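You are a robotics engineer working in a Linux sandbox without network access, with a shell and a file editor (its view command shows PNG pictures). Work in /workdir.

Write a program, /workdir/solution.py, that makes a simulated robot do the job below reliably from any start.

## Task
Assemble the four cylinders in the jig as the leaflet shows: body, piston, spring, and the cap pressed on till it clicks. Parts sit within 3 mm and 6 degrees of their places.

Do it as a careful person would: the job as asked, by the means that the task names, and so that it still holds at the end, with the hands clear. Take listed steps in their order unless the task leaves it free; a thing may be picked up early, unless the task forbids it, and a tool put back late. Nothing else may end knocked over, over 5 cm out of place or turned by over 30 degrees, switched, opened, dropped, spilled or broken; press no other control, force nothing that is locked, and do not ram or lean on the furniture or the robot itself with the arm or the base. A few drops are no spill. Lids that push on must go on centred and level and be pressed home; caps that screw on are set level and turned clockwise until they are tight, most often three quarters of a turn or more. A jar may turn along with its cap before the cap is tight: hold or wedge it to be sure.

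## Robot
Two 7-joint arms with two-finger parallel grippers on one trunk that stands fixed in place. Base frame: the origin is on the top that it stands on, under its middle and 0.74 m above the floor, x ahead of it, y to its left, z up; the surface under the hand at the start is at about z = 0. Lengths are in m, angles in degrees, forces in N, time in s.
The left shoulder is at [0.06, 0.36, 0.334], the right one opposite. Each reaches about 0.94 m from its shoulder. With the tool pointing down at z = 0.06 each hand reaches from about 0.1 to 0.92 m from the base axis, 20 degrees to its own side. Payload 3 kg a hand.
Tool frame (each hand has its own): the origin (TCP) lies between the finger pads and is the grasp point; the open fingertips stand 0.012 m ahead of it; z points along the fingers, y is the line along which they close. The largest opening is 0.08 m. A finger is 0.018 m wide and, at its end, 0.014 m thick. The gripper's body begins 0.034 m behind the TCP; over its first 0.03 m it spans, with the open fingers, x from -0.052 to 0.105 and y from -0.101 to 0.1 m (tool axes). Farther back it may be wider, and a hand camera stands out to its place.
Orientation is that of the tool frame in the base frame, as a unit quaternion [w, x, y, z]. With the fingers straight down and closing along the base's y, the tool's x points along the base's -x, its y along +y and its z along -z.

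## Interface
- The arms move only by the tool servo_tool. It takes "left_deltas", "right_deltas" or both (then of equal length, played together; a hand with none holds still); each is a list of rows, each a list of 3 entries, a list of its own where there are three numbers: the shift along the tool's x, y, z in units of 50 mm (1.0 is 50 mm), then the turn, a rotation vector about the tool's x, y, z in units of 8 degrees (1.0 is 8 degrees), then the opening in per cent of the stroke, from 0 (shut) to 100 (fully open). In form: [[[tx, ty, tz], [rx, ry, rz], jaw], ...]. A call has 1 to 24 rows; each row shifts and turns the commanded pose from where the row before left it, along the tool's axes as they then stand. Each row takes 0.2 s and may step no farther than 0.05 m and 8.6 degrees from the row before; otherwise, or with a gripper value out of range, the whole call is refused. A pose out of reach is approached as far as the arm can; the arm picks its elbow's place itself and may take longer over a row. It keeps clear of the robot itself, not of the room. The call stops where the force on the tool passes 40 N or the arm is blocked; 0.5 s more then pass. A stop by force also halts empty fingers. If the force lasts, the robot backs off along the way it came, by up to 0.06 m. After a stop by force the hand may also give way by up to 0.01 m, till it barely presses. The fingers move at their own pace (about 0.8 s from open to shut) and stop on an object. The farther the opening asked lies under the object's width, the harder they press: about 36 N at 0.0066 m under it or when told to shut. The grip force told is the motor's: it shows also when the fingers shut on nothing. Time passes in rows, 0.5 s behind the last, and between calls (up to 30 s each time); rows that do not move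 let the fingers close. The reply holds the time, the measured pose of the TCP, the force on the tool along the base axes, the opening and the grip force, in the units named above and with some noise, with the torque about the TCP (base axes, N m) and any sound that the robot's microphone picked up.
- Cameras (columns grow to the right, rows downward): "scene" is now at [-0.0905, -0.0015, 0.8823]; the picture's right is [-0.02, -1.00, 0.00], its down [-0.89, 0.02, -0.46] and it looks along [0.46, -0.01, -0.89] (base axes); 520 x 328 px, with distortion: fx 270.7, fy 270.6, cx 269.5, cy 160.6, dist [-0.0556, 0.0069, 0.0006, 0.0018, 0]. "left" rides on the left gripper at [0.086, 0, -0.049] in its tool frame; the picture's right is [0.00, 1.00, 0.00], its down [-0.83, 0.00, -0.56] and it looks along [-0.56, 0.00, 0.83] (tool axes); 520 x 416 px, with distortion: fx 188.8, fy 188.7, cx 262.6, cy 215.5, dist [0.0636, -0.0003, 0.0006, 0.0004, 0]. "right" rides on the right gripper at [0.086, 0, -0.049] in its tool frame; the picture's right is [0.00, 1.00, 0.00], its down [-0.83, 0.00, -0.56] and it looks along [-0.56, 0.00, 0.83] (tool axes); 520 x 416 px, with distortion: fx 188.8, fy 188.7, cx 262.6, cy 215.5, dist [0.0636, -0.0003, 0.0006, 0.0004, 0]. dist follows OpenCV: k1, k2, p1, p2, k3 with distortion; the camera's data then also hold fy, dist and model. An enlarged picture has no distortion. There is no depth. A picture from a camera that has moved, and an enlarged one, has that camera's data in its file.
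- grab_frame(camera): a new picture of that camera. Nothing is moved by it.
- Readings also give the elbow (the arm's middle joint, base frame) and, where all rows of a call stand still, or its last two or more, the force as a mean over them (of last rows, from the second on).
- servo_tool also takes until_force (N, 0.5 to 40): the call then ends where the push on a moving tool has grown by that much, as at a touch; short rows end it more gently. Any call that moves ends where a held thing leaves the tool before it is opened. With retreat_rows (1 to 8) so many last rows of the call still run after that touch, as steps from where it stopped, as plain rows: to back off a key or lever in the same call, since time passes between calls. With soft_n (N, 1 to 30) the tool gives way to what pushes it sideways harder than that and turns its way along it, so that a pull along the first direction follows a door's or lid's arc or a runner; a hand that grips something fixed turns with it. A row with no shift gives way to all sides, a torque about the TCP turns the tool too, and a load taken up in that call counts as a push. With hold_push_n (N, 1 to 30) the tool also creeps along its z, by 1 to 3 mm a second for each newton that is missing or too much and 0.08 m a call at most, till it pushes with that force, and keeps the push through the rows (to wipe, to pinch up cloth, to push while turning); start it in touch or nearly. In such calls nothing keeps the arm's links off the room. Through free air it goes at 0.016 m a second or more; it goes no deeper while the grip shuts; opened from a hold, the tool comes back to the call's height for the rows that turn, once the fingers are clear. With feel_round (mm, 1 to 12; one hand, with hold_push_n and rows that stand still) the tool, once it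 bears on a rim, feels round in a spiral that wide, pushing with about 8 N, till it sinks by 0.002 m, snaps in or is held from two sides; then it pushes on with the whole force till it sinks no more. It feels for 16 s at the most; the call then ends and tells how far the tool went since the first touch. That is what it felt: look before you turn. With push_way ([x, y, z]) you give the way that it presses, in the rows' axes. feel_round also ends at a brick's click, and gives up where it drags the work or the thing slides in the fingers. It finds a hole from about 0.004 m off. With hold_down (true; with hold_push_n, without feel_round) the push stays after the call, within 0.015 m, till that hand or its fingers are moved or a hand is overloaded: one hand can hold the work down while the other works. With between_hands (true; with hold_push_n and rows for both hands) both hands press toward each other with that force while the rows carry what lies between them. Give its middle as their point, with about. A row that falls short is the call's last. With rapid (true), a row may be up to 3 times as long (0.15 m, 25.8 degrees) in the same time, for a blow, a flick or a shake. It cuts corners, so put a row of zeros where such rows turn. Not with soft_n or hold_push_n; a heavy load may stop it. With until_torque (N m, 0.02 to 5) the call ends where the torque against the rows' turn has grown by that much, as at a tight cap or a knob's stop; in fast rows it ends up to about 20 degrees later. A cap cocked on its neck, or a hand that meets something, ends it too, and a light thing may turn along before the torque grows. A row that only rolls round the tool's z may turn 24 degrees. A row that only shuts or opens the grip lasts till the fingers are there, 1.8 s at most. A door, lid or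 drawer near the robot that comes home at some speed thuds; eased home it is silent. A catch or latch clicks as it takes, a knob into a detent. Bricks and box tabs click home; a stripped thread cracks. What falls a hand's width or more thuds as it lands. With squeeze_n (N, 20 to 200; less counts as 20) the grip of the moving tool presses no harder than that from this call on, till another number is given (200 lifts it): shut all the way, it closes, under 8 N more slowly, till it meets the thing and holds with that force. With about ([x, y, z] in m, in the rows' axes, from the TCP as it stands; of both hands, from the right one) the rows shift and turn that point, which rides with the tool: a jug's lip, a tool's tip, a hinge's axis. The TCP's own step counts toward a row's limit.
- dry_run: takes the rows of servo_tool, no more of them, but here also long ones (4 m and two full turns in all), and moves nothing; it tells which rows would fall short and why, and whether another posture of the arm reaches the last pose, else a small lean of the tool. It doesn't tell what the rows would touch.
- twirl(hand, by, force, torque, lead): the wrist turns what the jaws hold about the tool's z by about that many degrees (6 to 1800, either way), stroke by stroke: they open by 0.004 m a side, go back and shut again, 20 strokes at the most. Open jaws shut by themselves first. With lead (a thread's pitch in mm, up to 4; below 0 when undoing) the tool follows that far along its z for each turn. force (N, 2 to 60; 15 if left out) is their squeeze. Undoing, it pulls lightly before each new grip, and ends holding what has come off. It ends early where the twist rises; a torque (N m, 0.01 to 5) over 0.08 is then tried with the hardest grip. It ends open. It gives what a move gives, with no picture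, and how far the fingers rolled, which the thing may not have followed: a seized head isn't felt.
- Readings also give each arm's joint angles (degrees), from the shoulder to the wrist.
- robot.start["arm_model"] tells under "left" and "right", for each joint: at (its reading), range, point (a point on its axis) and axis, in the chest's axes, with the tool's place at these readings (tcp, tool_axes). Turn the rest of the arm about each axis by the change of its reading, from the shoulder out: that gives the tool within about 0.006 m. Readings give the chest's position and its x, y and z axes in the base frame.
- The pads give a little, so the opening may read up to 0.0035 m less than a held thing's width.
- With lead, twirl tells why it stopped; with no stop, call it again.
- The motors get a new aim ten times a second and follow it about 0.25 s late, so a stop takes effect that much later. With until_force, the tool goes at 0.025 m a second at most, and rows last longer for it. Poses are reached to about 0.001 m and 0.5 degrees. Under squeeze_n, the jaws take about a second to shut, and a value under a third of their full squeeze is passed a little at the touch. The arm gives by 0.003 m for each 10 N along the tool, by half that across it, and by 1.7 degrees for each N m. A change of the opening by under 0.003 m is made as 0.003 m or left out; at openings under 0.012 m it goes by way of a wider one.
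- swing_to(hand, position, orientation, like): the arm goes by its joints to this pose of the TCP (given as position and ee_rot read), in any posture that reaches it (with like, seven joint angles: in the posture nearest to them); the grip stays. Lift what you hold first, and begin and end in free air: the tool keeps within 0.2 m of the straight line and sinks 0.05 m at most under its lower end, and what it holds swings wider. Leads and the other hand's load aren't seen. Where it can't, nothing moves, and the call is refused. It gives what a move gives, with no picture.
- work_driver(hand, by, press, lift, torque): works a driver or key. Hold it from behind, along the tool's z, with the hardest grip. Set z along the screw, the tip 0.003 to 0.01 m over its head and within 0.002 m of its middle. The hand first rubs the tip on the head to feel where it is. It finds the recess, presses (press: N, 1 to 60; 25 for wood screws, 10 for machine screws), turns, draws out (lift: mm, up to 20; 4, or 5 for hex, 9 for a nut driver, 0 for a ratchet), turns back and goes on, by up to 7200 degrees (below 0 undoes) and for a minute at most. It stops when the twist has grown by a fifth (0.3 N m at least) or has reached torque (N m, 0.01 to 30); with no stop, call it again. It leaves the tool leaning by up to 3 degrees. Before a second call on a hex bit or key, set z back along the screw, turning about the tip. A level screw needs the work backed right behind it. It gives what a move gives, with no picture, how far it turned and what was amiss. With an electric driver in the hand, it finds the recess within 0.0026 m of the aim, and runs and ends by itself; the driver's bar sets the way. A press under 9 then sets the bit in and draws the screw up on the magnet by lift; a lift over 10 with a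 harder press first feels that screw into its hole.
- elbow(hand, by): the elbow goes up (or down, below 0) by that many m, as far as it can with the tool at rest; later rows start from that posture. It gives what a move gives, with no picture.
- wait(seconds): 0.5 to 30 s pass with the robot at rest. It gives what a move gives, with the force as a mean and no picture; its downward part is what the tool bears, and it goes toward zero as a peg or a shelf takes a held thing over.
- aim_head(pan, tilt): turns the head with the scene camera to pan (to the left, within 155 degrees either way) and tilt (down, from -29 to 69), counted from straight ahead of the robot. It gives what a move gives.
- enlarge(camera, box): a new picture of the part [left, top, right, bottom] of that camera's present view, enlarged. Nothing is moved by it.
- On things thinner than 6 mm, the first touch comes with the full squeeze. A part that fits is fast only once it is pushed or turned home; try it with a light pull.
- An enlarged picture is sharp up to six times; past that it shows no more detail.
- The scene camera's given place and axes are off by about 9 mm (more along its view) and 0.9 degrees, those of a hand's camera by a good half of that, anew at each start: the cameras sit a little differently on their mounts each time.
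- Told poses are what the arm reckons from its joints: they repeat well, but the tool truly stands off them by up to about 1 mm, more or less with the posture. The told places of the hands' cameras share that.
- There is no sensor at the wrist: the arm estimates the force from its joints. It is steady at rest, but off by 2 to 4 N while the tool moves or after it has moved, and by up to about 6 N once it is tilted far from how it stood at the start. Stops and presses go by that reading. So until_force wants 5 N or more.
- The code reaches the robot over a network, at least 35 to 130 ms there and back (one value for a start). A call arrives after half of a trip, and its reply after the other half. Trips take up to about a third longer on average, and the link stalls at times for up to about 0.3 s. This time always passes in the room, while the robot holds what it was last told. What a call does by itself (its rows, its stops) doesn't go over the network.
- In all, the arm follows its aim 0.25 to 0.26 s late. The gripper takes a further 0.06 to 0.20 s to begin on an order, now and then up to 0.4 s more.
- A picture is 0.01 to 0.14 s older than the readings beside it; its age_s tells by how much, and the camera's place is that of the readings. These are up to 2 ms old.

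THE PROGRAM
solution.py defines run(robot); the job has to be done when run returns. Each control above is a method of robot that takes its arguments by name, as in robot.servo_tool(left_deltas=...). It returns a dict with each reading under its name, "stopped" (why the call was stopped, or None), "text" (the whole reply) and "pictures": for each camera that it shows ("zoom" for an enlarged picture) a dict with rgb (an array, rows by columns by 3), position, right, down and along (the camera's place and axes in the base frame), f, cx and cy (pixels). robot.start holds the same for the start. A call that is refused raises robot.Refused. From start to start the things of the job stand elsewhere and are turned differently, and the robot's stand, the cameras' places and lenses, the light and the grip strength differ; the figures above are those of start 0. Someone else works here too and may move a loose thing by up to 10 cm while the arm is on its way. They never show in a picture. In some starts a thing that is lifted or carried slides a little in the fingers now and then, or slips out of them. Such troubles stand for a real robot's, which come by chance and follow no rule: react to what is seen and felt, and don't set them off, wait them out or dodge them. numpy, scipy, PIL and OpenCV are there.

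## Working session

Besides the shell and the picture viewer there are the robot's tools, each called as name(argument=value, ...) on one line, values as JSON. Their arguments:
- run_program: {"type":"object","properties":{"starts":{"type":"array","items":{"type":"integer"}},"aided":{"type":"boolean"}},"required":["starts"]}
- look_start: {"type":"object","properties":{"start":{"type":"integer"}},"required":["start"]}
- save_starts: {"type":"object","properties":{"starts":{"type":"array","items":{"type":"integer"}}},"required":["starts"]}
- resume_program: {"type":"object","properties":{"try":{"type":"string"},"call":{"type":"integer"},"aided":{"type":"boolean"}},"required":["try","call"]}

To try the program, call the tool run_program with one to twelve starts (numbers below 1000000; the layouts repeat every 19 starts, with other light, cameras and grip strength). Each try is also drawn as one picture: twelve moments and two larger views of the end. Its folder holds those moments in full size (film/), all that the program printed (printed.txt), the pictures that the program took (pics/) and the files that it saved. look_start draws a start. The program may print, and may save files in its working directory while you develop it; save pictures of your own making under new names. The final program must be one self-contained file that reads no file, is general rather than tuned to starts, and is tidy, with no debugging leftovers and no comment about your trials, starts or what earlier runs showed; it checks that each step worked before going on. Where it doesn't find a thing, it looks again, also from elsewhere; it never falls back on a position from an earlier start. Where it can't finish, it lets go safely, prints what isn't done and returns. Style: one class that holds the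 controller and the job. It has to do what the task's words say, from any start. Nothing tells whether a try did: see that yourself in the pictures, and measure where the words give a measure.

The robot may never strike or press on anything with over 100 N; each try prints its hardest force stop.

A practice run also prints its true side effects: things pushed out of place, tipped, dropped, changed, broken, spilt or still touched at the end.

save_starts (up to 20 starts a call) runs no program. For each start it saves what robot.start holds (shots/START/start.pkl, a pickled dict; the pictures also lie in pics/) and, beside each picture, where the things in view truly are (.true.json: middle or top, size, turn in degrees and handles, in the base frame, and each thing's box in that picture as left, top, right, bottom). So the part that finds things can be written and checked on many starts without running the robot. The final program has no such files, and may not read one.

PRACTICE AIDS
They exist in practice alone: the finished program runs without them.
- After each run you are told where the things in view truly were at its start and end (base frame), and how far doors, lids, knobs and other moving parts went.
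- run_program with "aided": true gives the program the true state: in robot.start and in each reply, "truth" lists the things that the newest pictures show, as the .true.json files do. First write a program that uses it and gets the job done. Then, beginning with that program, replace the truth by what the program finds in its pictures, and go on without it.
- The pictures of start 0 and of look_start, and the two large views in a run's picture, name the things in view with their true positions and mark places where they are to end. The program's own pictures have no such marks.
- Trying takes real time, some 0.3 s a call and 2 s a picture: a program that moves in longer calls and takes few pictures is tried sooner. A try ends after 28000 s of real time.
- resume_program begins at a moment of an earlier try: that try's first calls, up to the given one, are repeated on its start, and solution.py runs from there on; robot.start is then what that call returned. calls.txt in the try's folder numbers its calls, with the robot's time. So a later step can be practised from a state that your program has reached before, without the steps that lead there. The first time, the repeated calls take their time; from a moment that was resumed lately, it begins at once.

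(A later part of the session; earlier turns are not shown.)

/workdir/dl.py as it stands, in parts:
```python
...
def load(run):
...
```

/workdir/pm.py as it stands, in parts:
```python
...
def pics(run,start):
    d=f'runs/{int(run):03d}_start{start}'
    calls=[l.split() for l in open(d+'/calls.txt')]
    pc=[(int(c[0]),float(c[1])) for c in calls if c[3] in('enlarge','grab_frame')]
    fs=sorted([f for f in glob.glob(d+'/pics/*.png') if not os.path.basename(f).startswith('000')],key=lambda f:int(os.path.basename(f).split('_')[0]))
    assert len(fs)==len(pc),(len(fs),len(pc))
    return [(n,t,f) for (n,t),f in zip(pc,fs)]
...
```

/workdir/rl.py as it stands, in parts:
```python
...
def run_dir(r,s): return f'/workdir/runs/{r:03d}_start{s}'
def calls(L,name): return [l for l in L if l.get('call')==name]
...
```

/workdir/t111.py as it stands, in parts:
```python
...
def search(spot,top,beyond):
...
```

View /workdir/o.png

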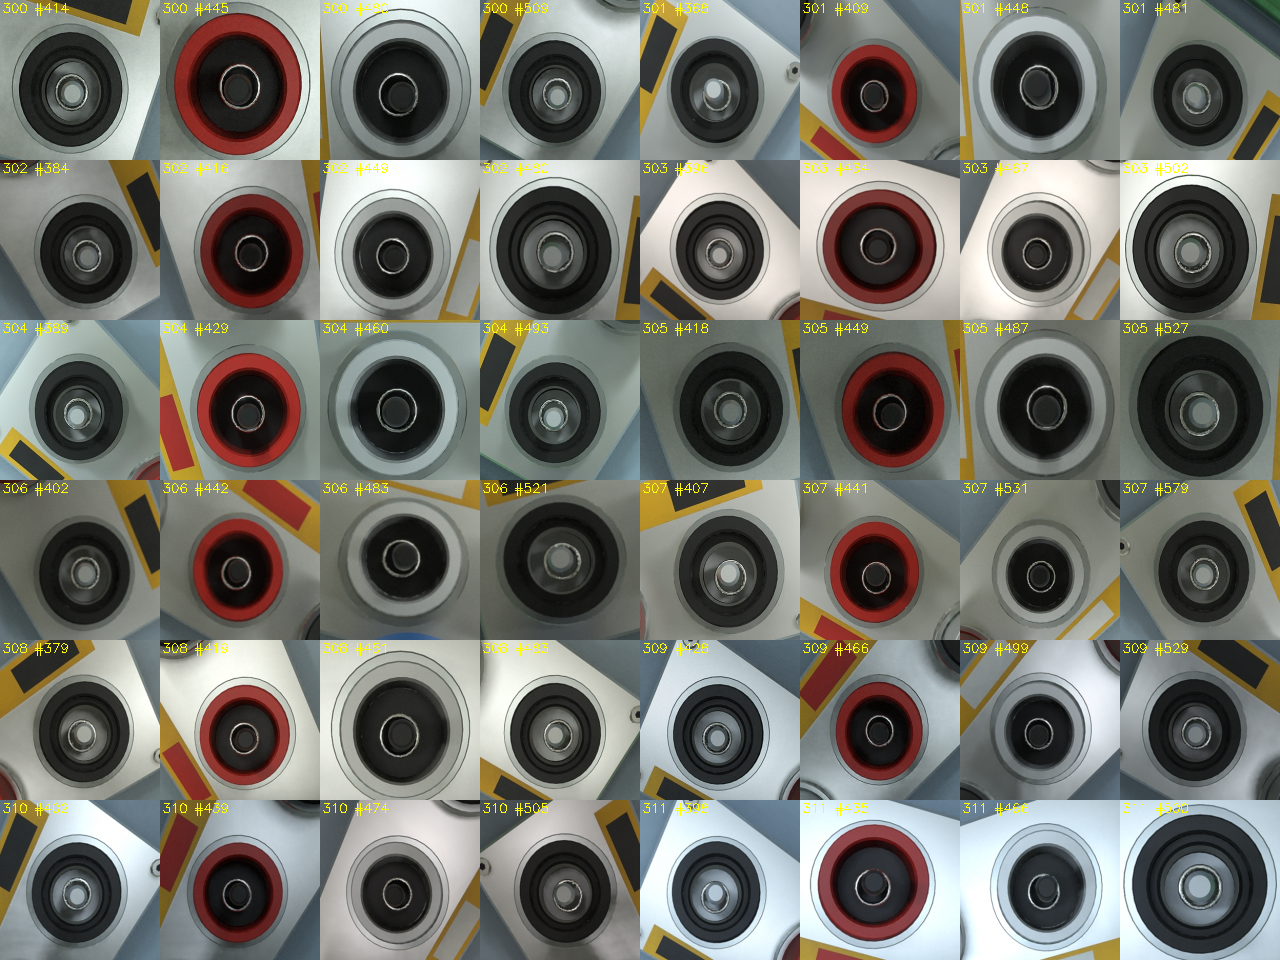

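```bash
cd /workdir && cat > seq.py <<'EOF'
import sys,json,cv2,numpy as np,os
from pm import pics
run=sys.argv[1]
for start in sys.argv[2:]:
    P=pics(run,start)
    last=max(i for i,(n,t,f) in enumerate(P) if 'zoom' not in f)
    first=[i for i,(n,t,f) in enumerate(P) if 'zoom' not in f and n<140][-1]
    out=[]
    for n,t,f in P[first+1:]:
        j=json.load(open(f[:-3]+'json')); h,w=cv2.imread(f).shape[:2]
        p=np.array(j['position']); d=np.array(j['along'])+np.array(j['right'])*(w/2-j['cx'])/j['f']+np.array(j['down'])*(h/2-j['cy'])/j['f']
        hit=p+d*(0.025-p[2])/d[2]; down=-d[2]/np.linalg.norm(d)
        onjig=abs(hit[0]-0.298)<0.03
        k='T' if p[2]>0.3 else ('s' if onjig else 'M') if down>0.93 else 'l'
        out.append((f' {n}' if k in 'MT' else '')+k)
    print(start,len(out),''.join(out))
EOF
python3 seq.py 43 300 301 302 303 304 305 306 307 308 309 310 311
```

```text
300 80  126Msll 146Msll 165M 178T 180Mlll 188Mssssslsssls 242Msll 260Msll 280Msllll 309Msll 329Msll 347Msls 365M 382T 384M 386M 388Msll 406Mslls 437Msllssslls 501Mslls
301 68  118Msll 136Msll 154Mslsssllssllssll 238Msll 256Msll 277Msll 297Msll 315Msll 338Msllsslls 399Mslls 440Mslls 473Mslls
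302 74  116Msll 136Msll 156Msllssll 192Msll 210Msll 232Mslls 256T 258Mlll 269Msll 289Msll 313Msll 331Msls 353Msll 375Mslls 407Mslls 441Mslls 472Mslls
303 74  116Msll 136Msllssll 174Msllssll 218Msll 236Msll 254Msll 274M 285T 287M 291Msls 310Msll 328Msss 346M 365T 367M 369Msll 388Mslls 425Mslls 459Mslls 494Mslls
304 71  118Msll 136Msllssll 179Msllssls 219Msll 237Msll 255Msll 275Ms 286Ms 294Msll 312Msll 330M 350T 352M 354Msll 379Msllssslls 452Mslss 485Mslls
305 76  125Msll 146Msll 165Msll 183Msllssll 221Msll 239Msll 257Msll 275Msll 293Msll 315M 339T 341M 343M 345Msll 368M 386T 388M 390M 392Msll 410Msssssslls 475Mslls 517Mslls
306 71  120Msll 142Msllssll 179Msll 199Mslsssls 241Msss 259Msss 279Msls 300Msll 323Msls 341M 363T 365M 367Msll 392Msllssslss 475Mslss 513Mssss
307 90  114Msll 134Msll 152Msllssll 192Mslll 218Msll 237Msllssll 277Msll 295Msll 317Msll 335Ms 348T 350M 354M 373T 375M 377Msll 399Mslls 431Mslls 467Msllllll 504T 507T 509M 511Mll 521Mslls 557Mslls
308 68  123Msll 143Msll 165Msssssll 201Msll 223Msll 241Msllssll 284Msll 311Msls 333Msss 351Msllsslls 409Mslls 441Mslls 475Mslls
309 77  118Msll 138Msllssll 176Msll 194Msllssll 239Msll 257Msll 277Msls 295Msll 313M 332T 334M 336Msll 355M 366T 368M 370M 392T 394M 399Msllsslls 457Mslls 491Mslls 521Mslls
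310 71  129Msll 151Msllssll 191Msll 209Msll 227Msll 249Msllssll 289Msll 309M 326T 328M 330Msll 352Msllssll 392Msllssslls 464Mslls 497Mssss
311 74  117Msll 135M 148T 150Mlll 160Msllssll 203Msllssll 241Msll 263Msll 281Msll 301Msll 324Msll 346Msll 367Msllsslls 425Mslls 458Mslls 489Mslls
```

```bash
cd /workdir && python3 pm.py 43 311 135 172 8 && cp o.png a1.png && python3 pm.py 43 300 165 200 8 && cp o.png a2.png && python3 pm.py 43 302 232 275 8 && cp o.png a3.png && python3 pm.py 43 307 467 530 8 && cp o.png a4.png && python3 -c "
import cv2,numpy as np
cv2.imwrite('o.png',np.vstack([cv2.imread(f'a{k}.png') for k in (1,2,3,4)]))"; for r in "311 135 150" "300 165 180" "302 232 258" "307 467 506"; do set -- $r; echo "== $1"; awk -v a=$2 -v b=$3 '$1>=a&&$1<=b{printf "%s:%s(%.1f) ",$1,substr($4,1,5),$2-t}{t=$2}' runs/043_start$1/calls.txt; echo; done
```

```text
== 311
135:enlar(0.1) 136:servo(1.6) 137:servo(1.2) 138:servo(1.6) 139:servo(3.0) 140:servo(0.8) 141:servo(1.7) 142:servo(1.7) 143:servo(1.3) 144:swing(3.4) 145:servo(1.3) 146:servo(1.2) 147:servo(3.0) 148:enlar(0.2) 149:servo(1.8) 150:enlar(0.1) 
== 300
165:enlar(0.1) 166:servo(2.2) 167:servo(1.3) 168:servo(1.6) 169:servo(3.4) 170:servo(1.8) 171:servo(1.6) 172:servo(1.9) 173:servo(1.2) 174:swing(3.3) 175:servo(1.2) 176:servo(1.2) 177:servo(2.8) 178:enlar(0.1) 179:servo(2.2) 180:enlar(0.1) 
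== 302
232:enlar(0.0) 233:servo(2.4) 234:servo(1.3) 235:servo(1.4) 236:servo(3.3) 237:servo(1.4) 238:servo(1.6) 239:servo(2.6) 240:enlar(0.1) 241:servo(1.2) 242:enlar(0.1) 243:servo(1.1) 244:servo(1.3) 245:servo(5.2) 246:servo(1.7) 247:servo(1.4) 248:enlar(0.1) 249:servo(3.0) 250:enlar(0.0) 251:servo(1.9) 252:servo(6.1) 253:servo(2.6) 254:servo(1.7) 255:servo(2.8) 256:enlar(0.0) 257:servo(2.1) 258:enlar(0.0) 
== 307
467:enlar(0.1) 468:servo(2.3) 469:servo(5.4) 470:servo(1.7) 471:servo(3.6) 472:servo(1.8) 473:servo(1.6) 474:servo(4.9) 475:enlar(0.1) 476:servo(1.4) 477:servo(1.0) 478:servo(2.0) 479:servo(1.5) 480:enlar(0.1) 481:servo(2.3) 482:enlar(0.1) 483:servo(1.4) 484:swing(3.3) 485:servo(1.4) 486:enlar(0.1) 487:servo(1.4) 488:swing(2.4) 489:servo(1.4) 490:enlar(0.2) 491:servo(2.3) 492:enlar(0.1) 493:servo(1.9) 494:swing(3.6) 495:servo(1.3) 496:servo(1.0) 497:swing(5.3) 498:servo(1.4) 499:enlar(0.2) 500:servo(1.3) 501:servo(2.1) 502:swing(6.3) 503:servo(1.2) 504:enlar(0.1) 505:servo(1.4) 506:servo(1.5) 
```

View /workdir/o.png

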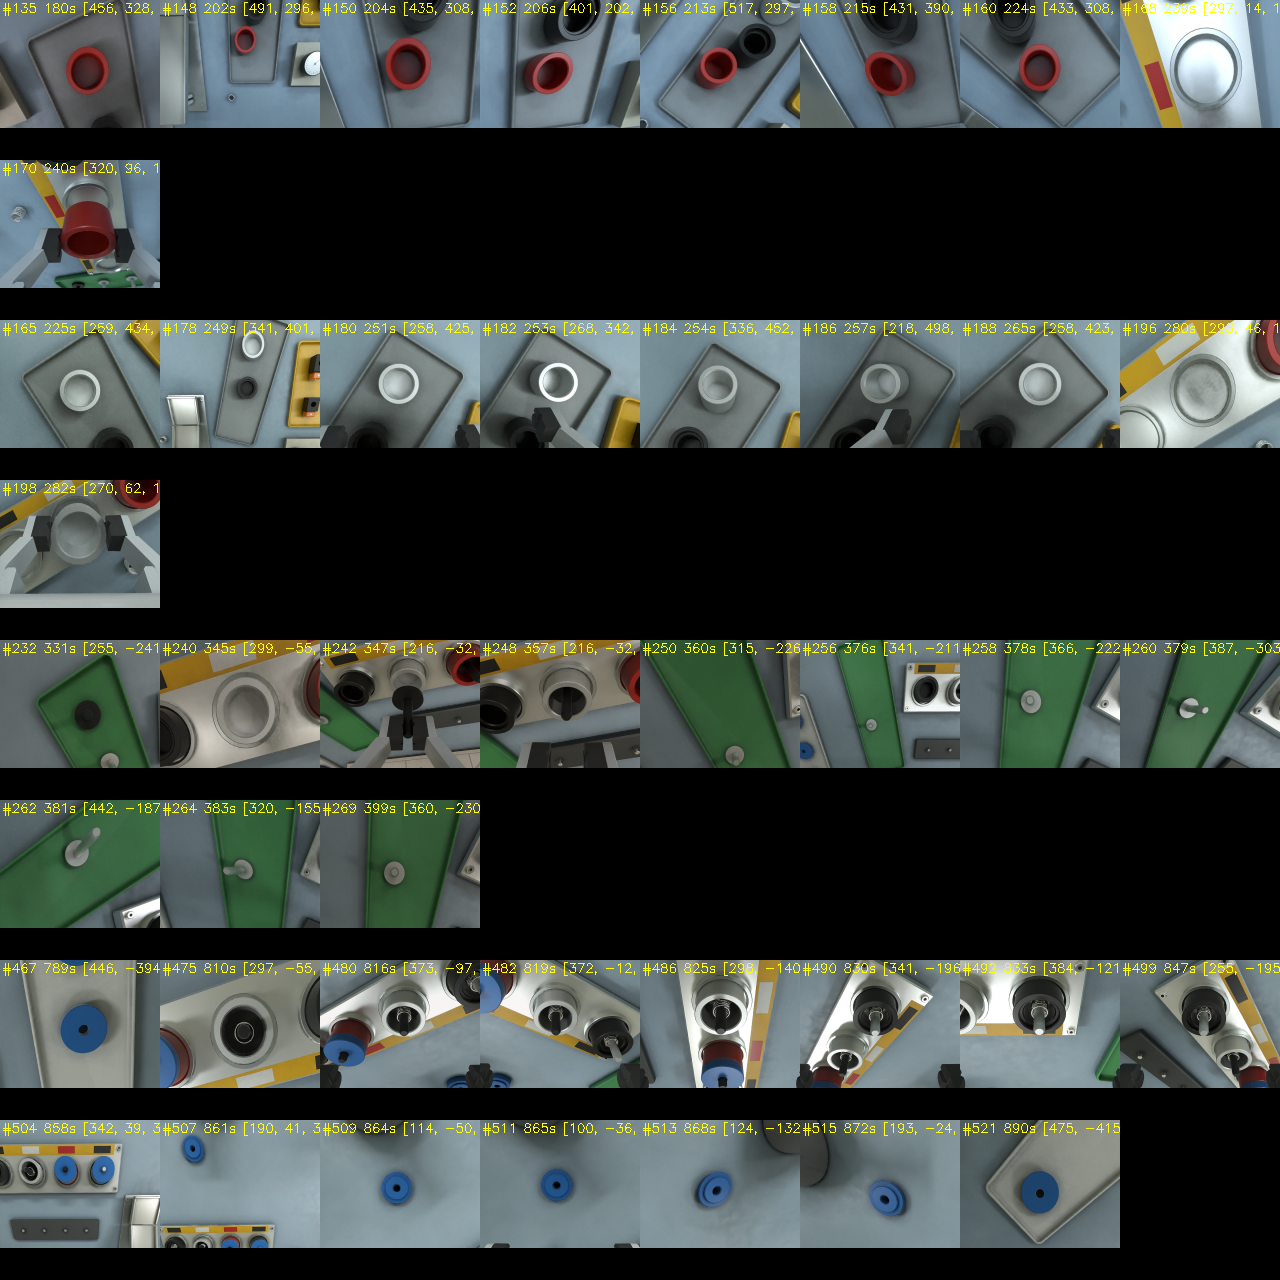

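```bash
cd /workdir && cp solution.py final_043.py && cp -r src src_043 && cat > solution.py <<'EOF'
def run(robot):
    s = robot.start
    print([l for l in s['text'].split('\n') if not l.startswith(('chest', 'head', 'truth')) and 'joint' not in l and 'elbow' not in l][:24], s['stopped'])
    for cam in ('left', 'right'):
        r = robot.grab_frame(camera=cam)
        print([(t['name'], t['centre'], t['tilt']) for t in r['truth'] if 'body' in t['name']])
EOF
```

```text
(no output)
```

resume_program(try="043_start311", call=140, aided=true)

```text
start 311: the program ran to its end; ended at 188 s after 2 calls; force stops 0; side effects: none; picture: runs/044_start311/film.png
truly, at the start (base frame, m): black cylinder body middle [0.368, 0.18, 0.041], turned -90.0 degrees; small silver piston middle [0.33, -0.215, 0.024], turned -84.0 degrees; red cylinder body middle [0.458, 0.327, 0.017], turned -90.0 degrees; large black piston middle [0.211, -0.227, 0.024], turned -84.0 degrees; return spring middle [0.536, 0.281, 0.007], turned -65.0 degrees; silver cylinder body middle [0.314, 0.327, 0.017], turned -90.0 degrees; large black piston middle [0.39, -0.21, 0.024], turned -84.0 degrees; black cylinder body middle [0.386, 0.327, 0.017], turned -90.0 degrees; small silver piston middle [0.271, -0.221, 0.024], turned -84.0 degrees; blue end cap middle [0.288, -0.359, 0.01], turned -91.0 degrees; blue end cap middle [0.356, -0.36, 0.01], turned -91.0 degrees; blue end cap middle [0.424, -0.362, 0.01], turned -91.0 degrees; blue end cap middle [0.492, -0.363, 0.01], turned -91.0 degrees; leaflet middle [0.634, -0.082, 0.133], turned -89.0 degrees; pressure gauge middle [0.473, 0.437, 0.027], turned -90.0 degrees; green air coupling middle [0.473, 0.493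, 0.027], turned -90.0 degrees
truly, at the end (base frame, m): black cylinder body middle [0.298, 0.082, 0.027], turned -90.0 degrees; small silver piston middle [0.33, -0.215, 0.024], turned -84.0 degrees; return spring middle [0.189, 0.199, 0.007], turned -150.0 degrees; red cylinder body middle [0.433, 0.31, 0.017], turned -90.0 degrees; large black piston middle [0.211, -0.227, 0.024], turned -84.0 degrees; return spring middle [0.536, 0.281, 0.007], turned -65.0 degrees; silver cylinder body middle [0.314, 0.327, 0.017], turned -90.0 degrees; return spring middle [0.209, 0.01, 0.007], turned -64.0 degrees; black cylinder body middle [0.386, 0.327, 0.017], turned -90.0 degrees; small silver piston middle [0.271, -0.221, 0.024], turned -84.0 degrees; blue end cap middle [0.492, -0.363, 0.01], turned -91.0 degrees; long grey tray middle [0.386, 0.327, 0.005], turned -90.0 degrees; pressure gauge middle [0.473, 0.437, 0.027], turned -90.0 degrees; solenoid coil middle [0.365, 0.452, 0.017], turned -90.0 degrees; fittings holder middle [0.473, 0.485, 0.009], turned -90.0 degrees; green air coupling middle [0.473, 0.493, 0.027], turned -90.0 degrees
['time: 188.1', 'left_position: [0.3568, 0.3604, 0.6864]', 'left_ee_rot: [-0.002, -0.001, 1.0, -0.001]', 'left_ft_force: [0.0, 0.7, -0.2]', 'left_moment: [-0.06, -0.1, -0.02]', 'left_opening: 0.08', 'left_grip_force: 0.1', 'right_position: [0.4574, 0.326, 0.0421]', 'right_ee_rot: [-0.001, 0.991, -0.131, 0.0]', 'right_ft_force: [1.7, 0.3, 0.1]', 'right_moment: [-0.02, 0.21, -0.1]', 'right_opening: 0.0532', 'right_grip_force: 0.1'] None
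[('black cylinder body', [0.298, 0.082, 0.027], 0), ('red cylinder body', [0.433, 0.31, 0.017], 0), ('silver cylinder body', [0.314, 0.327, 0.017], 0), ('black cylinder body', [0.386, 0.327, 0.017], 0)]
[('black cylinder body', [0.298, 0.082, 0.027], 0), ('red cylinder body', [0.433, 0.31, 0.017], 0), ('silver cylinder body', [0.314, 0.327, 0.017], 0), ('black cylinder body', [0.386, 0.327, 0.017], 0)]
```

```bash
cd /workdir && cat > solution.py <<'EOF'
def run(robot):
    s = robot.start
    print([l for l in s['text'].split('\n') if not l.startswith(('chest', 'head', 'truth', 'left')) and 'joint' not in l and 'elbow' not in l][:24], s['stopped'])
EOF
```

```text
(no output)
```

resume_program(try="043_start311", call=139, aided=true)

```text
start 311: the program ran to its end; ended at 187 s after 0 calls; force stops 0; side effects: cy body1 is still touched; picture: runs/045_start311/film.png
truly, at the start (base frame, m): black cylinder body middle [0.368, 0.18, 0.041], turned -90.0 degrees; small silver piston middle [0.33, -0.215, 0.024], turned -84.0 degrees; red cylinder body middle [0.458, 0.327, 0.017], turned -90.0 degrees; large black piston middle [0.211, -0.227, 0.024], turned -84.0 degrees; return spring middle [0.536, 0.281, 0.007], turned -65.0 degrees; silver cylinder body middle [0.314, 0.327, 0.017], turned -90.0 degrees; large black piston middle [0.39, -0.21, 0.024], turned -84.0 degrees; black cylinder body middle [0.386, 0.327, 0.017], turned -90.0 degrees; small silver piston middle [0.271, -0.221, 0.024], turned -84.0 degrees; blue end cap middle [0.288, -0.359, 0.01], turned -91.0 degrees; blue end cap middle [0.356, -0.36, 0.01], turned -91.0 degrees; blue end cap middle [0.424, -0.362, 0.01], turned -91.0 degrees; blue end cap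 middle [0.492, -0.363, 0.01], turned -91.0 degrees; leaflet middle [0.634, -0.082, 0.133], turned -89.0 degrees; pressure gauge middle [0.473, 0.437, 0.027], turned -90.0 degrees; green air coupling middle [0.473, 0.493, 0.027], turned -90.0 degrees
truly, at the end (base frame, m): black cylinder body middle [0.298, 0.082, 0.027], turned -90.0 degrees; small silver piston middle [0.33, -0.215, 0.024], turned -84.0 degrees; red cylinder body middle [0.433, 0.31, 0.017], turned -90.0 degrees; large black piston middle [0.211, -0.227, 0.024], turned -84.0 degrees; return spring middle [0.536, 0.281, 0.007], turned -65.0 degrees; silver cylinder body middle [0.314, 0.327, 0.017], turned -90.0 degrees; black cylinder body middle [0.386, 0.327, 0.017], turned -90.0 degrees; small silver piston middle [0.271, -0.221, 0.024], turned -84.0 degrees; long grey tray middle [0.386, 0.327, 0.005], turned -90.0 degrees; pressure gauge middle [0.473, 0.437, 0.027], turned -90.0 degrees; solenoid coil middle [0.365, 0.452, 0.017], turned -90.0 degrees; fittings holder middle [0.473, 0.485, 0.009], turned -90.0 degrees; green air coupling middle [0.473, 0.493, 0.027], turned -90.0 degrees; yellow coil tray middle [0.328, 0.485, 0.005], turned -90.0 degrees; solenoid coil middle [0.293, 0.452, 0.017], turned -90.0 degrees; exhaust silencer middle [0.451, 0.54, 0.029], turned -90.0 degrees
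['time: 187.3', 'right_position: [0.4573, 0.3259, 0.0409]', 'right_ee_rot: [0.0, 0.991, -0.131, 0.0]', 'right_ft_force: [0.8, 0.4, 1.1]', 'right_moment: [-0.04, 0.13, -0.05]', 'right_opening: 0.0532', 'right_grip_force: 0.4', "stopped in row 12 (right hand): the force on the tool changed by as much as was asked; the commanded pose now lies on the row's line, as far along as the tool got"] stopped in row 12 (right hand): the force on the tool changed by as much as was asked; the commanded pose now lies on the row's line, as far along as the tool got
```

```bash
cd /workdir && cp final_043.py solution.py && awk '$1>=367{printf "%s:%s(%.1f) ",$1,substr($4,1,2),$2-t}{t=$2}' runs/043_start311/calls.txt; echo; echo; awk '$1>=160&&$1<367{printf "%s:%s(%.1f) ",$1,substr($4,1,2),$2-t}{t=$2}' runs/043_start311/calls.txt; echo; ls runs | tail -40; cat inc.py
```

```text
367:en(0.2) 368:se(1.8) 369:se(2.6) 370:se(1.5) 371:se(3.6) 372:se(1.6) 373:se(1.6) 374:se(5.7) 375:se(1.4) 376:en(0.1) 377:se(1.4) 378:en(0.1) 379:se(1.0) 380:se(1.3) 381:se(4.2) 382:se(1.5) 383:se(1.4) 384:en(0.1) 385:se(2.7) 386:sw(2.3) 387:se(1.3) 388:en(0.2) 389:se(2.5) 390:se(5.1) 391:se(1.5) 392:se(3.6) 393:se(1.6) 394:se(1.7) 395:se(1.6) 396:sw(3.8) 397:se(1.2) 398:en(0.1) 399:se(4.4) 400:en(0.1) 401:se(1.1) 402:se(1.5) 403:se(4.6) 404:se(1.4) 405:se(1.4) 406:en(0.2) 407:se(1.8) 408:se(1.5) 409:sw(3.3) 410:se(1.2) 411:en(0.2) 412:se(1.1) 413:sw(3.8) 414:se(1.4) 415:se(1.8) 416:se(2.0) 417:se(0.8) 418:se(0.8) 419:se(0.8) 420:se(0.9) 421:se(0.8) 422:se(0.8) 423:se(1.5) 424:se(3.5) 425:en(0.1) 426:se(2.1) 427:se(1.3) 428:se(1.6) 429:se(3.4) 430:se(1.6) 431:se(1.7) 432:se(1.7) 433:sw(4.0) 434:se(1.4) 435:en(0.1) 436:se(4.6) 437:en(0.2) 438:se(1.3) 439:se(1.2) 440:se(4.8) 441:se(1.9) 442:se(1.4) 443:en(0.2) 444:se(2.0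) 445:se(1.9) 446:en(0.2) 447:se(1.9) 448:se(1.9) 449:se(1.9) 450:se(0.9) 451:se(0.8) 452:se(0.8) 453:se(0.9) 454:se(0.8) 455:se(0.9) 456:se(1.4) 457:se(3.5) 458:en(0.1) 459:se(2.3) 460:se(2.9) 461:se(1.8) 462:se(3.5) 463:se(1.4) 464:se(1.7) 465:se(4.9) 466:en(0.1) 467:se(1.3) 468:en(0.2) 469:se(1.3) 470:se(1.2) 471:se(4.9) 472:se(1.6) 473:se(1.5) 474:en(0.2) 475:se(1.8) 476:se(1.4) 477:en(0.1) 478:se(1.5) 479:se(1.8) 480:se(1.7) 481:se(0.8) 482:se(0.9) 483:se(0.8) 484:se(0.8) 485:se(0.8) 486:se(0.9) 487:se(1.5) 488:se(5.0) 489:en(0.1) 490:se(2.6) 491:se(5.5) 492:se(1.7) 493:se(1.8) 494:se(3.6) 495:se(1.6) 496:se(1.7) 497:se(1.8) 498:sw(3.1) 499:se(1.2) 500:en(0.2) 501:se(1.9) 502:en(0.1) 503:se(1.2) 504:se(1.3) 505:se(4.7) 506:se(1.6) 507:se(1.4) 508:en(0.2) 509:se(1.7) 510:se(1.9) 511:en(0.1) 512:se(1.4) 513:se(1.8) 514:se(1.9) 515:se(0.8) 516:se(0.9) 517:se(0.8) 518:se(0.9) 519:se(0.8) 520:se(0.8) 521:se(1.5) 522:se(1.3) 523:sw(3.7) 524:se(1.2) 

160:en(0.1) 161:se(2.2) 162:se(1.2) 163:se(1.7) 164:se(3.6) 165:se(1.6) 166:se(1.7) 167:se(3.0) 168:en(0.1) 169:se(1.4) 170:en(0.1) 171:se(1.3) 172:se(1.4) 173:se(2.5) 174:se(1.4) 175:se(1.5) 176:en(0.1) 177:se(7.9) 178:se(2.4) 179:se(5.7) 180:se(3.0) 181:en(0.1) 182:se(2.4) 183:se(1.1) 184:sw(3.1) 185:se(1.5) 186:se(1.7) 187:se(3.6) 188:se(1.6) 189:se(1.6) 190:se(2.8) 191:en(0.1) 192:se(1.3) 193:sw(3.7) 194:se(1.4) 195:en(0.1) 196:se(1.3) 197:se(1.5) 198:se(2.5) 199:se(1.4) 200:se(1.4) 201:en(0.2) 202:se(4.5) 203:en(0.1) 204:se(1.9) 205:se(1.2) 206:se(1.7) 207:se(3.6) 208:se(1.4) 209:se(1.7) 210:se(1.5) 211:sw(4.9) 212:se(1.2) 213:en(0.1) 214:se(1.4) 215:en(0.1) 216:se(1.3) 217:se(1.2) 218:se(2.4) 219:se(1.5) 220:se(1.4) 221:en(0.2) 222:se(2.9) 223:en(0.1) 224:se(2.4) 225:se(1.2) 226:se(1.4) 227:se(3.7) 228:se(1.6) 229:se(1.6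) 230:se(3.0) 231:en(0.1) 232:se(1.3) 233:en(0.1) 234:se(1.2) 235:se(1.4) 236:se(5.2) 237:se(1.5) 238:se(1.4) 239:en(0.1) 240:se(3.2) 241:en(0.2) 242:se(1.9) 243:se(1.3) 244:se(1.4) 245:se(3.6) 246:se(1.6) 247:se(1.7) 248:se(2.4) 249:en(0.2) 250:se(1.3) 251:en(0.1) 252:se(1.1) 253:se(1.4) 254:se(5.1) 255:se(1.6) 256:se(1.4) 257:en(0.2) 258:se(1.8) 259:sw(2.4) 260:se(1.2) 261:se(5.6) 262:se(2.8) 263:en(0.1) 264:se(1.8) 265:se(1.2) 266:se(1.6) 267:se(3.5) 268:se(1.4) 269:se(1.7) 270:se(2.3) 271:en(0.1) 272:se(1.3) 273:en(0.2) 274:se(1.3) 275:se(1.2) 276:se(5.2) 277:se(1.4) 278:se(1.5) 279:en(0.1) 280:se(2.3) 281:en(0.1) 282:se(1.8) 283:se(1.5) 284:se(1.6) 285:se(3.6) 286:se(1.5) 287:se(1.6) 288:se(1.8) 289:en(0.1) 290:se(1.4) 291:en(0.2) 292:se(1.3) 293:se(1.4) 294:se(5.0) 295:se(1.5) 296:se(1.4) 297:en(0.1) 298:se(2.5) 299:sw(2.5) 300:se(1.4) 301:en(0.2) 302:se(2.3) 303:se(1.3) 304:se(1.4) 305:se(4.0) 306:se(1.4) 307:se(1.6) 308:se(2.0) 309:en(0.1) 310:se(1.4) 311:en(0.1) 312:se(1.0) 313:se(1.3) 314:se(4.2) 315:se(1.8) 316:se(1.5) 317:en(0.1) 318:se(2.5) 319:sw(2.6) 320:se(1.3) 321:se(1.2) 322:sw(4.6) 323:se(1.4) 324:en(0.1) 325:se(2.3) 326:se(1.3) 327:sw(2.3) 328:se(1.6) 329:se(1.4) 330:se(3.8) 331:se(1.5) 332:se(1.6) 333:se(2.2) 334:en(0.1) 335:se(1.2) 336:en(0.1) 337:se(1.0) 338:se(1.2) 339:se(4.2) 340:se(1.4) 341:se(1.5) 342:en(0.2) 343:se(2.9) 344:sw(4.1) 345:se(1.5) 346:en(0.1) 347:se(2.3) 348:se(1.2) 349:se(1.5) 350:se(3.7) 351:se(1.4) 352:se(1.6) 353:se(3.4) 354:en(0.2) 355:se(1.3) 356:en(0.2) 357:se(0.9) 358:se(1.3) 359:se(4.2) 360:se(1.4) 361:se(1.5) 362:en(0.1) 363:se(5.0) 364:se(1.2) 365:sw(3.3) 366:se(1.2) 
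038_start202
038_start203
038_start204
038_start205
038_start206
038_start207
038_start208
038_start209
038_start210
038_start211
039_start205
039_start207
040_start205
041_start207
042_start164
042_start165
042_start166
042_start167
042_start168
042_start169
042_start170
042_start186
042_start224
042_start226
042_start243
042_start245
043_start300
043_start301
043_start302
043_start303
043_start304
043_start305
043_start306
043_start307
043_start308
043_start309
043_start310
043_start311
044_start311
045_start311
from rl import *
def incidents(r,s):
    L=load(run_dir(r,s)); st={l['n']:l['state'] for l in L if l.get('reply')}
    for c in calls(L,'grip'):
        th,h=c['args'][:2]; last=st[max(n for n in st if n<=c['n'])]
        pk=[k for k in calls(L,'pick') if k['n']>=c['n']][0]
        if -0.004<last[h+'_opening']-th.width<0.002 and last[h+'_grip_force']>15: continue
        tb=[l for l in L if 'pic' in l and l['n']<=c['n0']][-1]; t0=nearest(tb,th)
        ta=[nearest(l,th) for l in L if 'pic' in l and l['n']>c['n'] and nearest(l,th)]
        ta=[t for t in ta[:3]]
        print(s,'#%d'%c['n0'],th.name,short(middle_of(th)),'stand' if stands(th) else 'lies',h,short(c['args'][3]),'z%.1f'%(c['args'][2][2]*1e3),'truth',t0 and (np.round(np.array(t0['centre'])*1e3).tolist(),t0['tilt']),'after',[(np.round(np.array(t['centre'])*1e3).astype(int).tolist(),t['tilt']) for t in ta[:2]])
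        print('    ',*[f"z{st[n][h+'_position'][2]*1e3:.1f}/o{st[n][h+'_opening']*1e3:.1f}{'/'+st[n]['stopped'].split('): ')[-1][:22] if st[n]['stopped'] else ''}" for n in range(c['n']-4,c['n']+1) if n in st])
if __name__=='__main__':
    for d in sorted(glob.glob(f'runs/{int(sys.argv[1]):03d}_start*')): incidents(int(sys.argv[1]),int(d.split('start')[1]))
```

```bash
cd /workdir && cat > t112.py <<'EOF'
from rl import *
import re
peak=[]
for r in (36,37,42):
  for d in sorted(glob.glob(f'runs/{r:03d}_start*')):
    s=int(d.split('start')[1])
    try: L=load(run_dir(r,s))
    except Exception as e: continue
    st={l['n']:l['state'] for l in L if l.get('reply')}
    for c in calls(L,'press'):
        ns=[n for n in range(c['n0']+1,c['n']+1) if n in st]
        h=max(('left','right'),key=lambda h:max(st[n][h+'_ft_force'][2] for n in ns))
        f=[(round(st[n][h+'_ft_force'][2]),'C' if re.search('heard.*(snap|click)',st[n]['text']) else '') for n in ns[-9:]]
        peak.append((max(x[0] for x in f),r,s,' '.join(f'{a}{b}' for a,b in f)))
peak.sort(reverse=True)
print(len(peak)); 
for p in peak[:10]+peak[len(peak)//2:len(peak)//2+3]+peak[-3:]: print(p)
EOF
timeout 550 python3 t112.py
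```

```text
124
(30, 42, 167, '7 10 12 17 20 25 28 30C 2')
(30, 42, 164, '10 12 16 19 23 25 28 30C 1')
(29, 37, 152, '3 8 10 15 17 23 25 29C 0')
(29, 36, 145, '8 10 14 16 21 23 26 29C -1')
(28, 37, 155, '0 3 9 12 19 20 26 28C -1')
(27, 37, 155, '0 3 9 11 16 19 22 27C -1')
(26, 42, 170, '2 1C 3 9 12 18 20 26 0')
(26, 36, 145, '-1 1 3 8 12 17 20 26 -2')
(25, 42, 226, '1 2C 7 9 12 17 19 25 0')
(25, 42, 168, '1 2 4 9 12 17 20 25 0')
(22, 42, 166, '0 1C 5 7 10 15 18 22 -1')
(22, 42, 166, '0 1 3 7 10 15 18 22C 0')
(22, 42, 166, '-1 0 1C 6 9 13 19 22 -2')
(20, 37, 159, '1 1 3 4 10 13 18 20 1')
(20, 37, 154, '2 2C 4 8 10 14 16 20 0')
(20, 37, 152, '0 2 2C 6 10 13 18 20 0')
```

```bash
cd /workdir && awk '$1<135{printf "%s:%s(%.1f) ",$1,substr($4,1,2),$2-t}{t=$2}' runs/043_start311/calls.txt; echo; cat > solution.py <<'EOF'
def run(robot):
    s = robot.start
    print([l for l in s['text'].split('\n') if not l.startswith(('chest', 'head', 'truth')) and 'joint' not in l and 'elbow' not in l][:24], s['stopped'])
EOF
grep -h -o "stops so far[^\\]*" runs/*/printed.txt 2>/dev/null | head -3; python3 - <<'EOF'
from rl import *
L=load(run_dir(42,167)); st=[l['state'] for l in L if l.get('reply')]
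print(st[-1]['text'])
EOF
```

```text
1:se(2.6) 2:se(3.1) 3:gr(0.1) 4:se(5.7) 5:se(1.6) 6:gr(0.1) 7:se(1.5) 8:gr(0.1) 9:se(2.4) 10:gr(0.2) 11:se(2.2) 12:gr(0.1) 13:se(3.3) 14:gr(0.1) 15:se(2.5) 16:gr(0.1) 17:se(1.8) 18:se(1.3) 19:sw(4.7) 20:se(1.3) 21:en(0.1) 22:gr(0.1) 23:se(2.3) 24:en(0.2) 25:gr(0.1) 26:se(1.5) 27:en(0.1) 28:gr(0.2) 29:se(2.2) 30:en(0.2) 31:gr(0.1) 32:se(1.5) 33:en(0.1) 34:gr(0.1) 35:se(1.6) 36:en(0.1) 37:gr(0.2) 38:se(1.3) 39:sw(1.6) 40:se(1.5) 41:en(0.1) 42:gr(0.1) 43:se(1.7) 44:en(0.2) 45:gr(0.1) 46:se(1.6) 47:en(0.2) 48:gr(0.1) 49:se(1.5) 50:en(0.1) 51:gr(0.1) 52:se(1.7) 53:en(0.2) 54:gr(0.1) 55:se(1.7) 56:en(0.2) 57:gr(0.1) 58:se(2.3) 59:se(3.9) 60:gr(0.2) 61:se(1.4) 62:gr(0.2) 63:se(1.1) 64:sw(2.0) 65:se(1.2) 66:gr(0.2) 67:se(2.4) 68:gr(0.1) 69:se(2.3) 70:gr(0.3) 71:se(2.5) 72:gr(0.1) 73:se(1.7) 74:se(1.2) 75:sw(4.7) 76:se(1.2) 77:en(0.1) 78:gr(0.2) 79:se(1.6) 80:en(0.1) 81:gr(0.1) 82:se(1.5) 83:en(0.1) 84:gr(0.2) 85:se(1.4) 86:en(0.2) 87:gr(0.1) 88:se(1.5) 89:en(0.1) 90:gr(0.1) 91:se(1.5) 92:en(0.1) 93:gr(0.2) 94:se(2.7) 95:en(0.1) 96:gr(0.2) 97:se(1.6) 98:en(0.2) 99:gr(0.1) 100:se(1.1) 101:sw(1.9) 102:se(1.3) 103:en(0.1) 104:gr(0.1) 105:se(2.3) 106:en(0.1) 107:gr(0.1) 108:se(1.5) 109:en(0.1) 110:gr(0.2) 111:se(2.4) 112:en(0.1) 113:gr(0.2) 114:se(31.0) 115:sw(3.7) 116:se(1.4) 117:en(0.1) 118:se(2.0) 119:se(2.0) 120:se(1.6) 121:se(4.4) 122:se(1.4) 123:se(1.7) 124:se(1.6) 125:en(0.1) 126:se(1.3) 127:en(0.1) 128:se(1.2) 129:se(1.4) 130:se(2.4) 131:se(1.6) 132:se(1.4) 133:en(0.2) 134:se(5.0) 
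stops so far: 1']
stops so far: 1']
stops so far: 1']
time: 793.8
left_position: [0.3553, 0.3593, 0.6866]
left_ee_rot: [0.001, 0.0, 1.0, 0.0]
left_ft_force: [0.5, -2.7, 2.0]
left_mean force: [0.22, -2.89, 1.67]
left_moment: [0.27, -0.16, -0.12]
left_opening: 0.0143
left_grip_force: 0.1
left_joint angles: [0.1, -32.0, 0.0, 95.0, 0.0, 117.0, 0.1]
left_elbow: [-0.0383, 0.36, 0.6461]
right_position: [0.3557, -0.3597, 0.6867]
right_ee_rot: [-0.002, 0.003, 1.0, 0.0]
right_ft_force: [0.4, -0.1, 1.1]
right_mean force: [0.4, -0.15, 1.04]
right_moment: [0.02, -0.16, -0.14]
right_opening: 0.013
right_grip_force: 0.1
right_joint angles: [0.2, -31.8, 0.0, 94.8, 0.0, 117.2, 0.4]
right_elbow: [-0.0359, -0.36, 0.6462]
left joints allow a turn about the tool's z of: [320.0, -230.0]
chest position: [0.0001, -0.0001, 0.3341]
chest axes: [[1.0, 0.0, 0.0], [0.0, 1.0, 0.0], [0.0, 0.0, 1.0]]
head pan, tilt: [12.7, 64.7]
```

resume_program(try="043_start311", call=524, aided=true)

```text
start 311: the program ran to its end; ended at 850 s after 0 calls; force stops 1, the hardest at 40 N; side effects: none; picture: runs/046_start311/film.png
truly, at the start (base frame, m): black cylinder body middle [0.368, 0.18, 0.041], turned -90.0 degrees; small silver piston middle [0.33, -0.215, 0.024], turned -84.0 degrees; red cylinder body middle [0.458, 0.327, 0.017], turned -90.0 degrees; large black piston middle [0.211, -0.227, 0.024], turned -84.0 degrees; return spring middle [0.536, 0.281, 0.007], turned -65.0 degrees; silver cylinder body middle [0.314, 0.327, 0.017], turned -90.0 degrees; large black piston middle [0.39, -0.21, 0.024], turned -84.0 degrees; black cylinder body middle [0.386, 0.327, 0.017], turned -90.0 degrees; small silver piston middle [0.271, -0.221, 0.024], turned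 -84.0 degrees; blue end cap middle [0.288, -0.359, 0.01], turned -91.0 degrees; blue end cap middle [0.356, -0.36, 0.01], turned -91.0 degrees; blue end cap middle [0.424, -0.362, 0.01], turned -91.0 degrees; blue end cap middle [0.492, -0.363, 0.01], turned -91.0 degrees; leaflet middle [0.634, -0.082, 0.133], turned -89.0 degrees; pressure gauge middle [0.473, 0.437, 0.027], turned -90.0 degrees; green air coupling middle [0.473, 0.493, 0.027], turned -90.0 degrees
truly, at the end (base frame, m): black cylinder body middle [0.298, 0.082, 0.027], turned -90.0 degrees; return spring middle [0.297, 0.014, 0.029], turned 162.0 degrees; red cylinder body middle [0.298, 0.014, 0.027], turned -147.0 degrees; large black piston middle [0.299, -0.054, 0.037], turned -55.0 degrees; silver cylinder body middle [0.298, -0.054, 0.027], turned 60.0 degrees; return spring middle [0.298, 0.081, 0.029], turned -53.0 degrees; black cylinder body middle [0.298, -0.122, 0.027], turned 75.0 degrees; blue end cap middle [0.298, 0.082, 0.042], turned -106.0 degrees; blue end cap middle [0.298, 0.014, 0.043], turned -43.0 degrees; blue end cap middle [0.299, -0.054, 0.043], turned -166.0 degrees; blue end cap middle [0.298, -0.122, 0.043], turned 178.0 degrees
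['time: 850.3', 'left_position: [0.3555, 0.36, 0.6868]', 'left_ee_rot: [0.0, -0.003, 1.0, -0.001]', 'left_ft_force: [-0.1, -0.5, -0.2]', 'left_mean force: [-0.04, -0.44, -0.18]', 'left_moment: [0.11, -0.09, -0.02]', 'left_opening: 0.0138', 'left_grip_force: 0.0', 'right_position: [0.3546, -0.3591, 0.6872]', 'right_ee_rot: [0.003, -0.004, 1.0, -0.002]', 'right_ft_force: [1.6, -0.6, 0.9]', 'right_mean force: [1.51, -0.7, 0.95]', 'right_moment: [0.0, 0.27, -0.09]', 'right_opening: 0.0251', 'right_grip_force: 0.0', 'stops so far: 1, the hardest at 40 N'] None
```

```bash
cd /workdir && cat > solution.py <<'EOF'
def run(robot):
    s = robot.start
    print([l for l in s['text'].split('\n') if l.startswith(('stop', 'time', 'hard')) or 'ft_force' in l or '_position' in l or 'heard' in l], s['stopped'])
EOF
```

```text
(no output)
```

resume_program(try="043_start311", call=385)

```text
start 311: the program ran to its end; ended at 617 s after 0 calls; force stops 1, the hardest at 40 N; side effects: none; picture: runs/047_start311/film.png
truly, at the start (base frame, m): black cylinder body middle [0.368, 0.18, 0.041], turned -90.0 degrees; small silver piston middle [0.33, -0.215, 0.024], turned -84.0 degrees; red cylinder body middle [0.458, 0.327, 0.017], turned -90.0 degrees; large black piston middle [0.211, -0.227, 0.024], turned -84.0 degrees; return spring middle [0.536, 0.281, 0.007], turned -65.0 degrees; silver cylinder body middle [0.314, 0.327, 0.017], turned -90.0 degrees; large black piston middle [0.39, -0.21, 0.024], turned -84.0 degrees; black cylinder body middle [0.386, 0.327, 0.017], turned -90.0 degrees; small silver piston middle [0.271, -0.221, 0.024], turned -84.0 degrees; blue end cap middle [0.288, -0.359, 0.01], turned -91.0 degrees; blue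 end cap middle [0.356, -0.36, 0.01], turned -91.0 degrees; blue end cap middle [0.424, -0.362, 0.01], turned -91.0 degrees; blue end cap middle [0.492, -0.363, 0.01], turned -91.0 degrees; leaflet middle [0.634, -0.082, 0.133], turned -89.0 degrees; pressure gauge middle [0.473, 0.437, 0.027], turned -90.0 degrees; green air coupling middle [0.473, 0.493, 0.027], turned -90.0 degrees
truly, at the end (base frame, m): black cylinder body middle [0.298, 0.083, 0.027], turned -90.0 degrees; return spring middle [0.297, 0.014, 0.029], turned 161.0 degrees; red cylinder body middle [0.299, 0.014, 0.027], turned -148.0 degrees; large black piston middle [0.298, -0.054, 0.037], turned -54.0 degrees; silver cylinder body middle [0.298, -0.054, 0.027], turned 60.0 degrees; large black piston middle [0.298, 0.014, 0.037], turned -54.0 degrees; return spring middle [0.297, 0.082, 0.029], turned -53.0 degrees; black cylinder body middle [0.297, -0.122, 0.027], turned 75.0 degrees; small silver piston middle [0.297, -0.122, 0.037], turned -55.0 degrees; blue end cap middle [0.288, -0.359, 0.01], turned -91.0 degrees; blue end cap middle [0.356, -0.36, 0.01], turned -91.0 degrees; blue end cap middle [0.424, -0.362, 0.01], turned -91.0 degrees; blue end cap middle [0.492, -0.363, 0.01], turned -91.0 degrees; long green tray middle [0.3, -0.218, 0.005], turned -84.0 degrees; spring holder middle [0.413, -0.02, 0.009], turned -90.0 degrees; long white tray middle [0.39, -0.361, 0.005], turned -91.0 degrees
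['time: 617.2', 'left_position: [0.2971, -0.1224, 0.1506]', 'left_ft_force: [0.8, 0.6, 0.2]', 'right_position: [0.3549, -0.359, 0.6873]', 'right_ft_force: [2.2, -1.0, -0.2]', 'stops so far: 1, the hardest at 40 N'] None
```

resume_program(try="043_start311", call=222)

```text
start 311: the program ran to its end; ended at 338 s after 0 calls; force stops 1, the hardest at 40 N; side effects: none; picture: runs/048_start311/film.png
truly, at the start (base frame, m): black cylinder body middle [0.368, 0.18, 0.041], turned -90.0 degrees; small silver piston middle [0.33, -0.215, 0.024], turned -84.0 degrees; red cylinder body middle [0.458, 0.327, 0.017], turned -90.0 degrees; large black piston middle [0.211, -0.227, 0.024], turned -84.0 degrees; return spring middle [0.536, 0.281, 0.007], turned -65.0 degrees; silver cylinder body middle [0.314, 0.327, 0.017], turned -90.0 degrees; large black piston middle [0.39, -0.21, 0.024], turned -84.0 degrees; black cylinder body middle [0.386, 0.327, 0.017], turned -90.0 degrees; small silver piston middle [0.271, -0.221, 0.024], turned -84.0 degrees; blue end cap middle [0.288, -0.359, 0.01], turned -91.0 degrees; blue end cap middle [0.356, -0.36, 0.01], turned -91.0 degrees; blue end cap middle [0.424, -0.362, 0.01], turned -91.0 degrees; blue end cap middle [0.492, -0.363, 0.01], turned -91.0 degrees; leaflet middle [0.634, -0.082, 0.133], turned -89.0 degrees; pressure gauge middle [0.473, 0.437, 0.027], turned -90.0 degrees; green air coupling middle [0.473, 0.493, 0.027], turned -90.0 degrees
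truly, at the end (base frame, m): black cylinder body middle [0.298, 0.082, 0.027], turned -90.0 degrees; small silver piston middle [0.33, -0.215, 0.024], turned -84.0 degrees; return spring middle [0.189, 0.199, 0.007], turned -150.0 degrees; red cylinder body middle [0.298, 0.013, 0.027], turned -147.0 degrees; large black piston middle [0.211, -0.227, 0.024], turned -84.0 degrees; return spring middle [0.536, 0.281, 0.007], turned -65.0 degrees; silver cylinder body middle [0.298, -0.054, 0.027], turned 60.0 degrees; large black piston middle [0.39, -0.21, 0.024], turned -84.0 degrees; return spring middle [0.209, 0.01, 0.007], turned -64.0 degrees; black cylinder body middle [0.297, -0.122, 0.027], turned 75.0 degrees; small silver piston middle [0.271, -0.221, 0.024], turned -84.0 degrees; blue end cap middle [0.288, -0.359, 0.01], turned -91.0 degrees; blue end cap middle [0.356, -0.36, 0.01], turned -91.0 degrees; blue end cap middle [0.424, -0.362, 0.01], turned -91.0 degrees; blue end cap middle [0.492, -0.363, 0.01], turned -91.0 degrees; long green tray middle [0.3, -0.218, 0.005], turned -84.0 degrees
['time: 338.3', 'left_position: [0.3545, 0.3594, 0.6876]', 'left_ft_force: [-0.3, -1.1, -0.9]', 'right_position: [0.3964, -0.1761, 0.1258]', 'right_ft_force: [1.8, 0.0, 1.4]', 'stops so far: 1, the hardest at 40 N'] None
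```

resume_program(try="043_start311", call=177)

```text
start 311: the program ran to its end; ended at 257 s after 0 calls; force stops 1, the hardest at 40 N; side effects: none; picture: runs/049_start311/film.png
truly, at the start (base frame, m): black cylinder body middle [0.368, 0.18, 0.041], turned -90.0 degrees; small silver piston middle [0.33, -0.215, 0.024], turned -84.0 degrees; red cylinder body middle [0.458, 0.327, 0.017], turned -90.0 degrees; large black piston middle [0.211, -0.227, 0.024], turned -84.0 degrees; return spring middle [0.536, 0.281, 0.007], turned -65.0 degrees; silver cylinder body middle [0.314, 0.327, 0.017], turned -90.0 degrees; large black piston middle [0.39, -0.21, 0.024], turned -84.0 degrees; black cylinder body middle [0.386, 0.327, 0.017], turned -90.0 degrees; small silver piston middle [0.271, -0.221, 0.024], turned -84.0 degrees; blue end cap middle [0.288, -0.359, 0.01], turned -91.0 degrees; blue end cap middle [0.356, -0.36, 0.01], turned -91.0 degrees; blue end cap middle [0.424, -0.362, 0.01], turned -91.0 degrees; blue end cap middle [0.492, -0.363, 0.01], turned -91.0 degrees; leaflet middle [0.634, -0.082, 0.133], turned -89.0 degrees; pressure gauge middle [0.473, 0.437, 0.027], turned -90.0 degrees; green air coupling middle [0.473, 0.493, 0.027], turned -90.0 degrees
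truly, at the end (base frame, m): black cylinder body middle [0.298, 0.082, 0.027], turned -90.0 degrees; small silver piston middle [0.33, -0.215, 0.024], turned -84.0 degrees; return spring middle [0.189, 0.199, 0.007], turned -150.0 degrees; red cylinder body middle [0.298, 0.013, 0.027], turned -147.0 degrees; large black piston middle [0.211, -0.227, 0.024], turned -84.0 degrees; silver cylinder body middle [0.314, 0.327, 0.017], turned -90.0 degrees; large black piston middle [0.39, -0.21, 0.024], turned -84.0 degrees; return spring middle [0.209, 0.01, 0.007], turned -64.0 degrees; black cylinder body middle [0.386, 0.327, 0.017], turned -90.0 degrees; small silver piston middle [0.271, -0.221, 0.024], turned -84.0 degrees; blue end cap middle [0.288, -0.359, 0.01], turned -91.0 degrees; blue end cap middle [0.356, -0.36, 0.01], turned -91.0 degrees; blue end cap middle [0.424, -0.362, 0.01], turned -91.0 degrees; blue end cap middle [0.492, -0.363, 0.01], turned -91.0 degrees
['time: 256.6', 'left_position: [0.459, 0.2788, 0.5745]', 'left_ft_force: [0.8, 0.7, 0.0]', 'right_position: [0.3553, -0.3602, 0.6875]', 'right_ft_force: [3.2, -1.6, -1.5]', 'stops so far: 1, the hardest at 40 N'] None
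```

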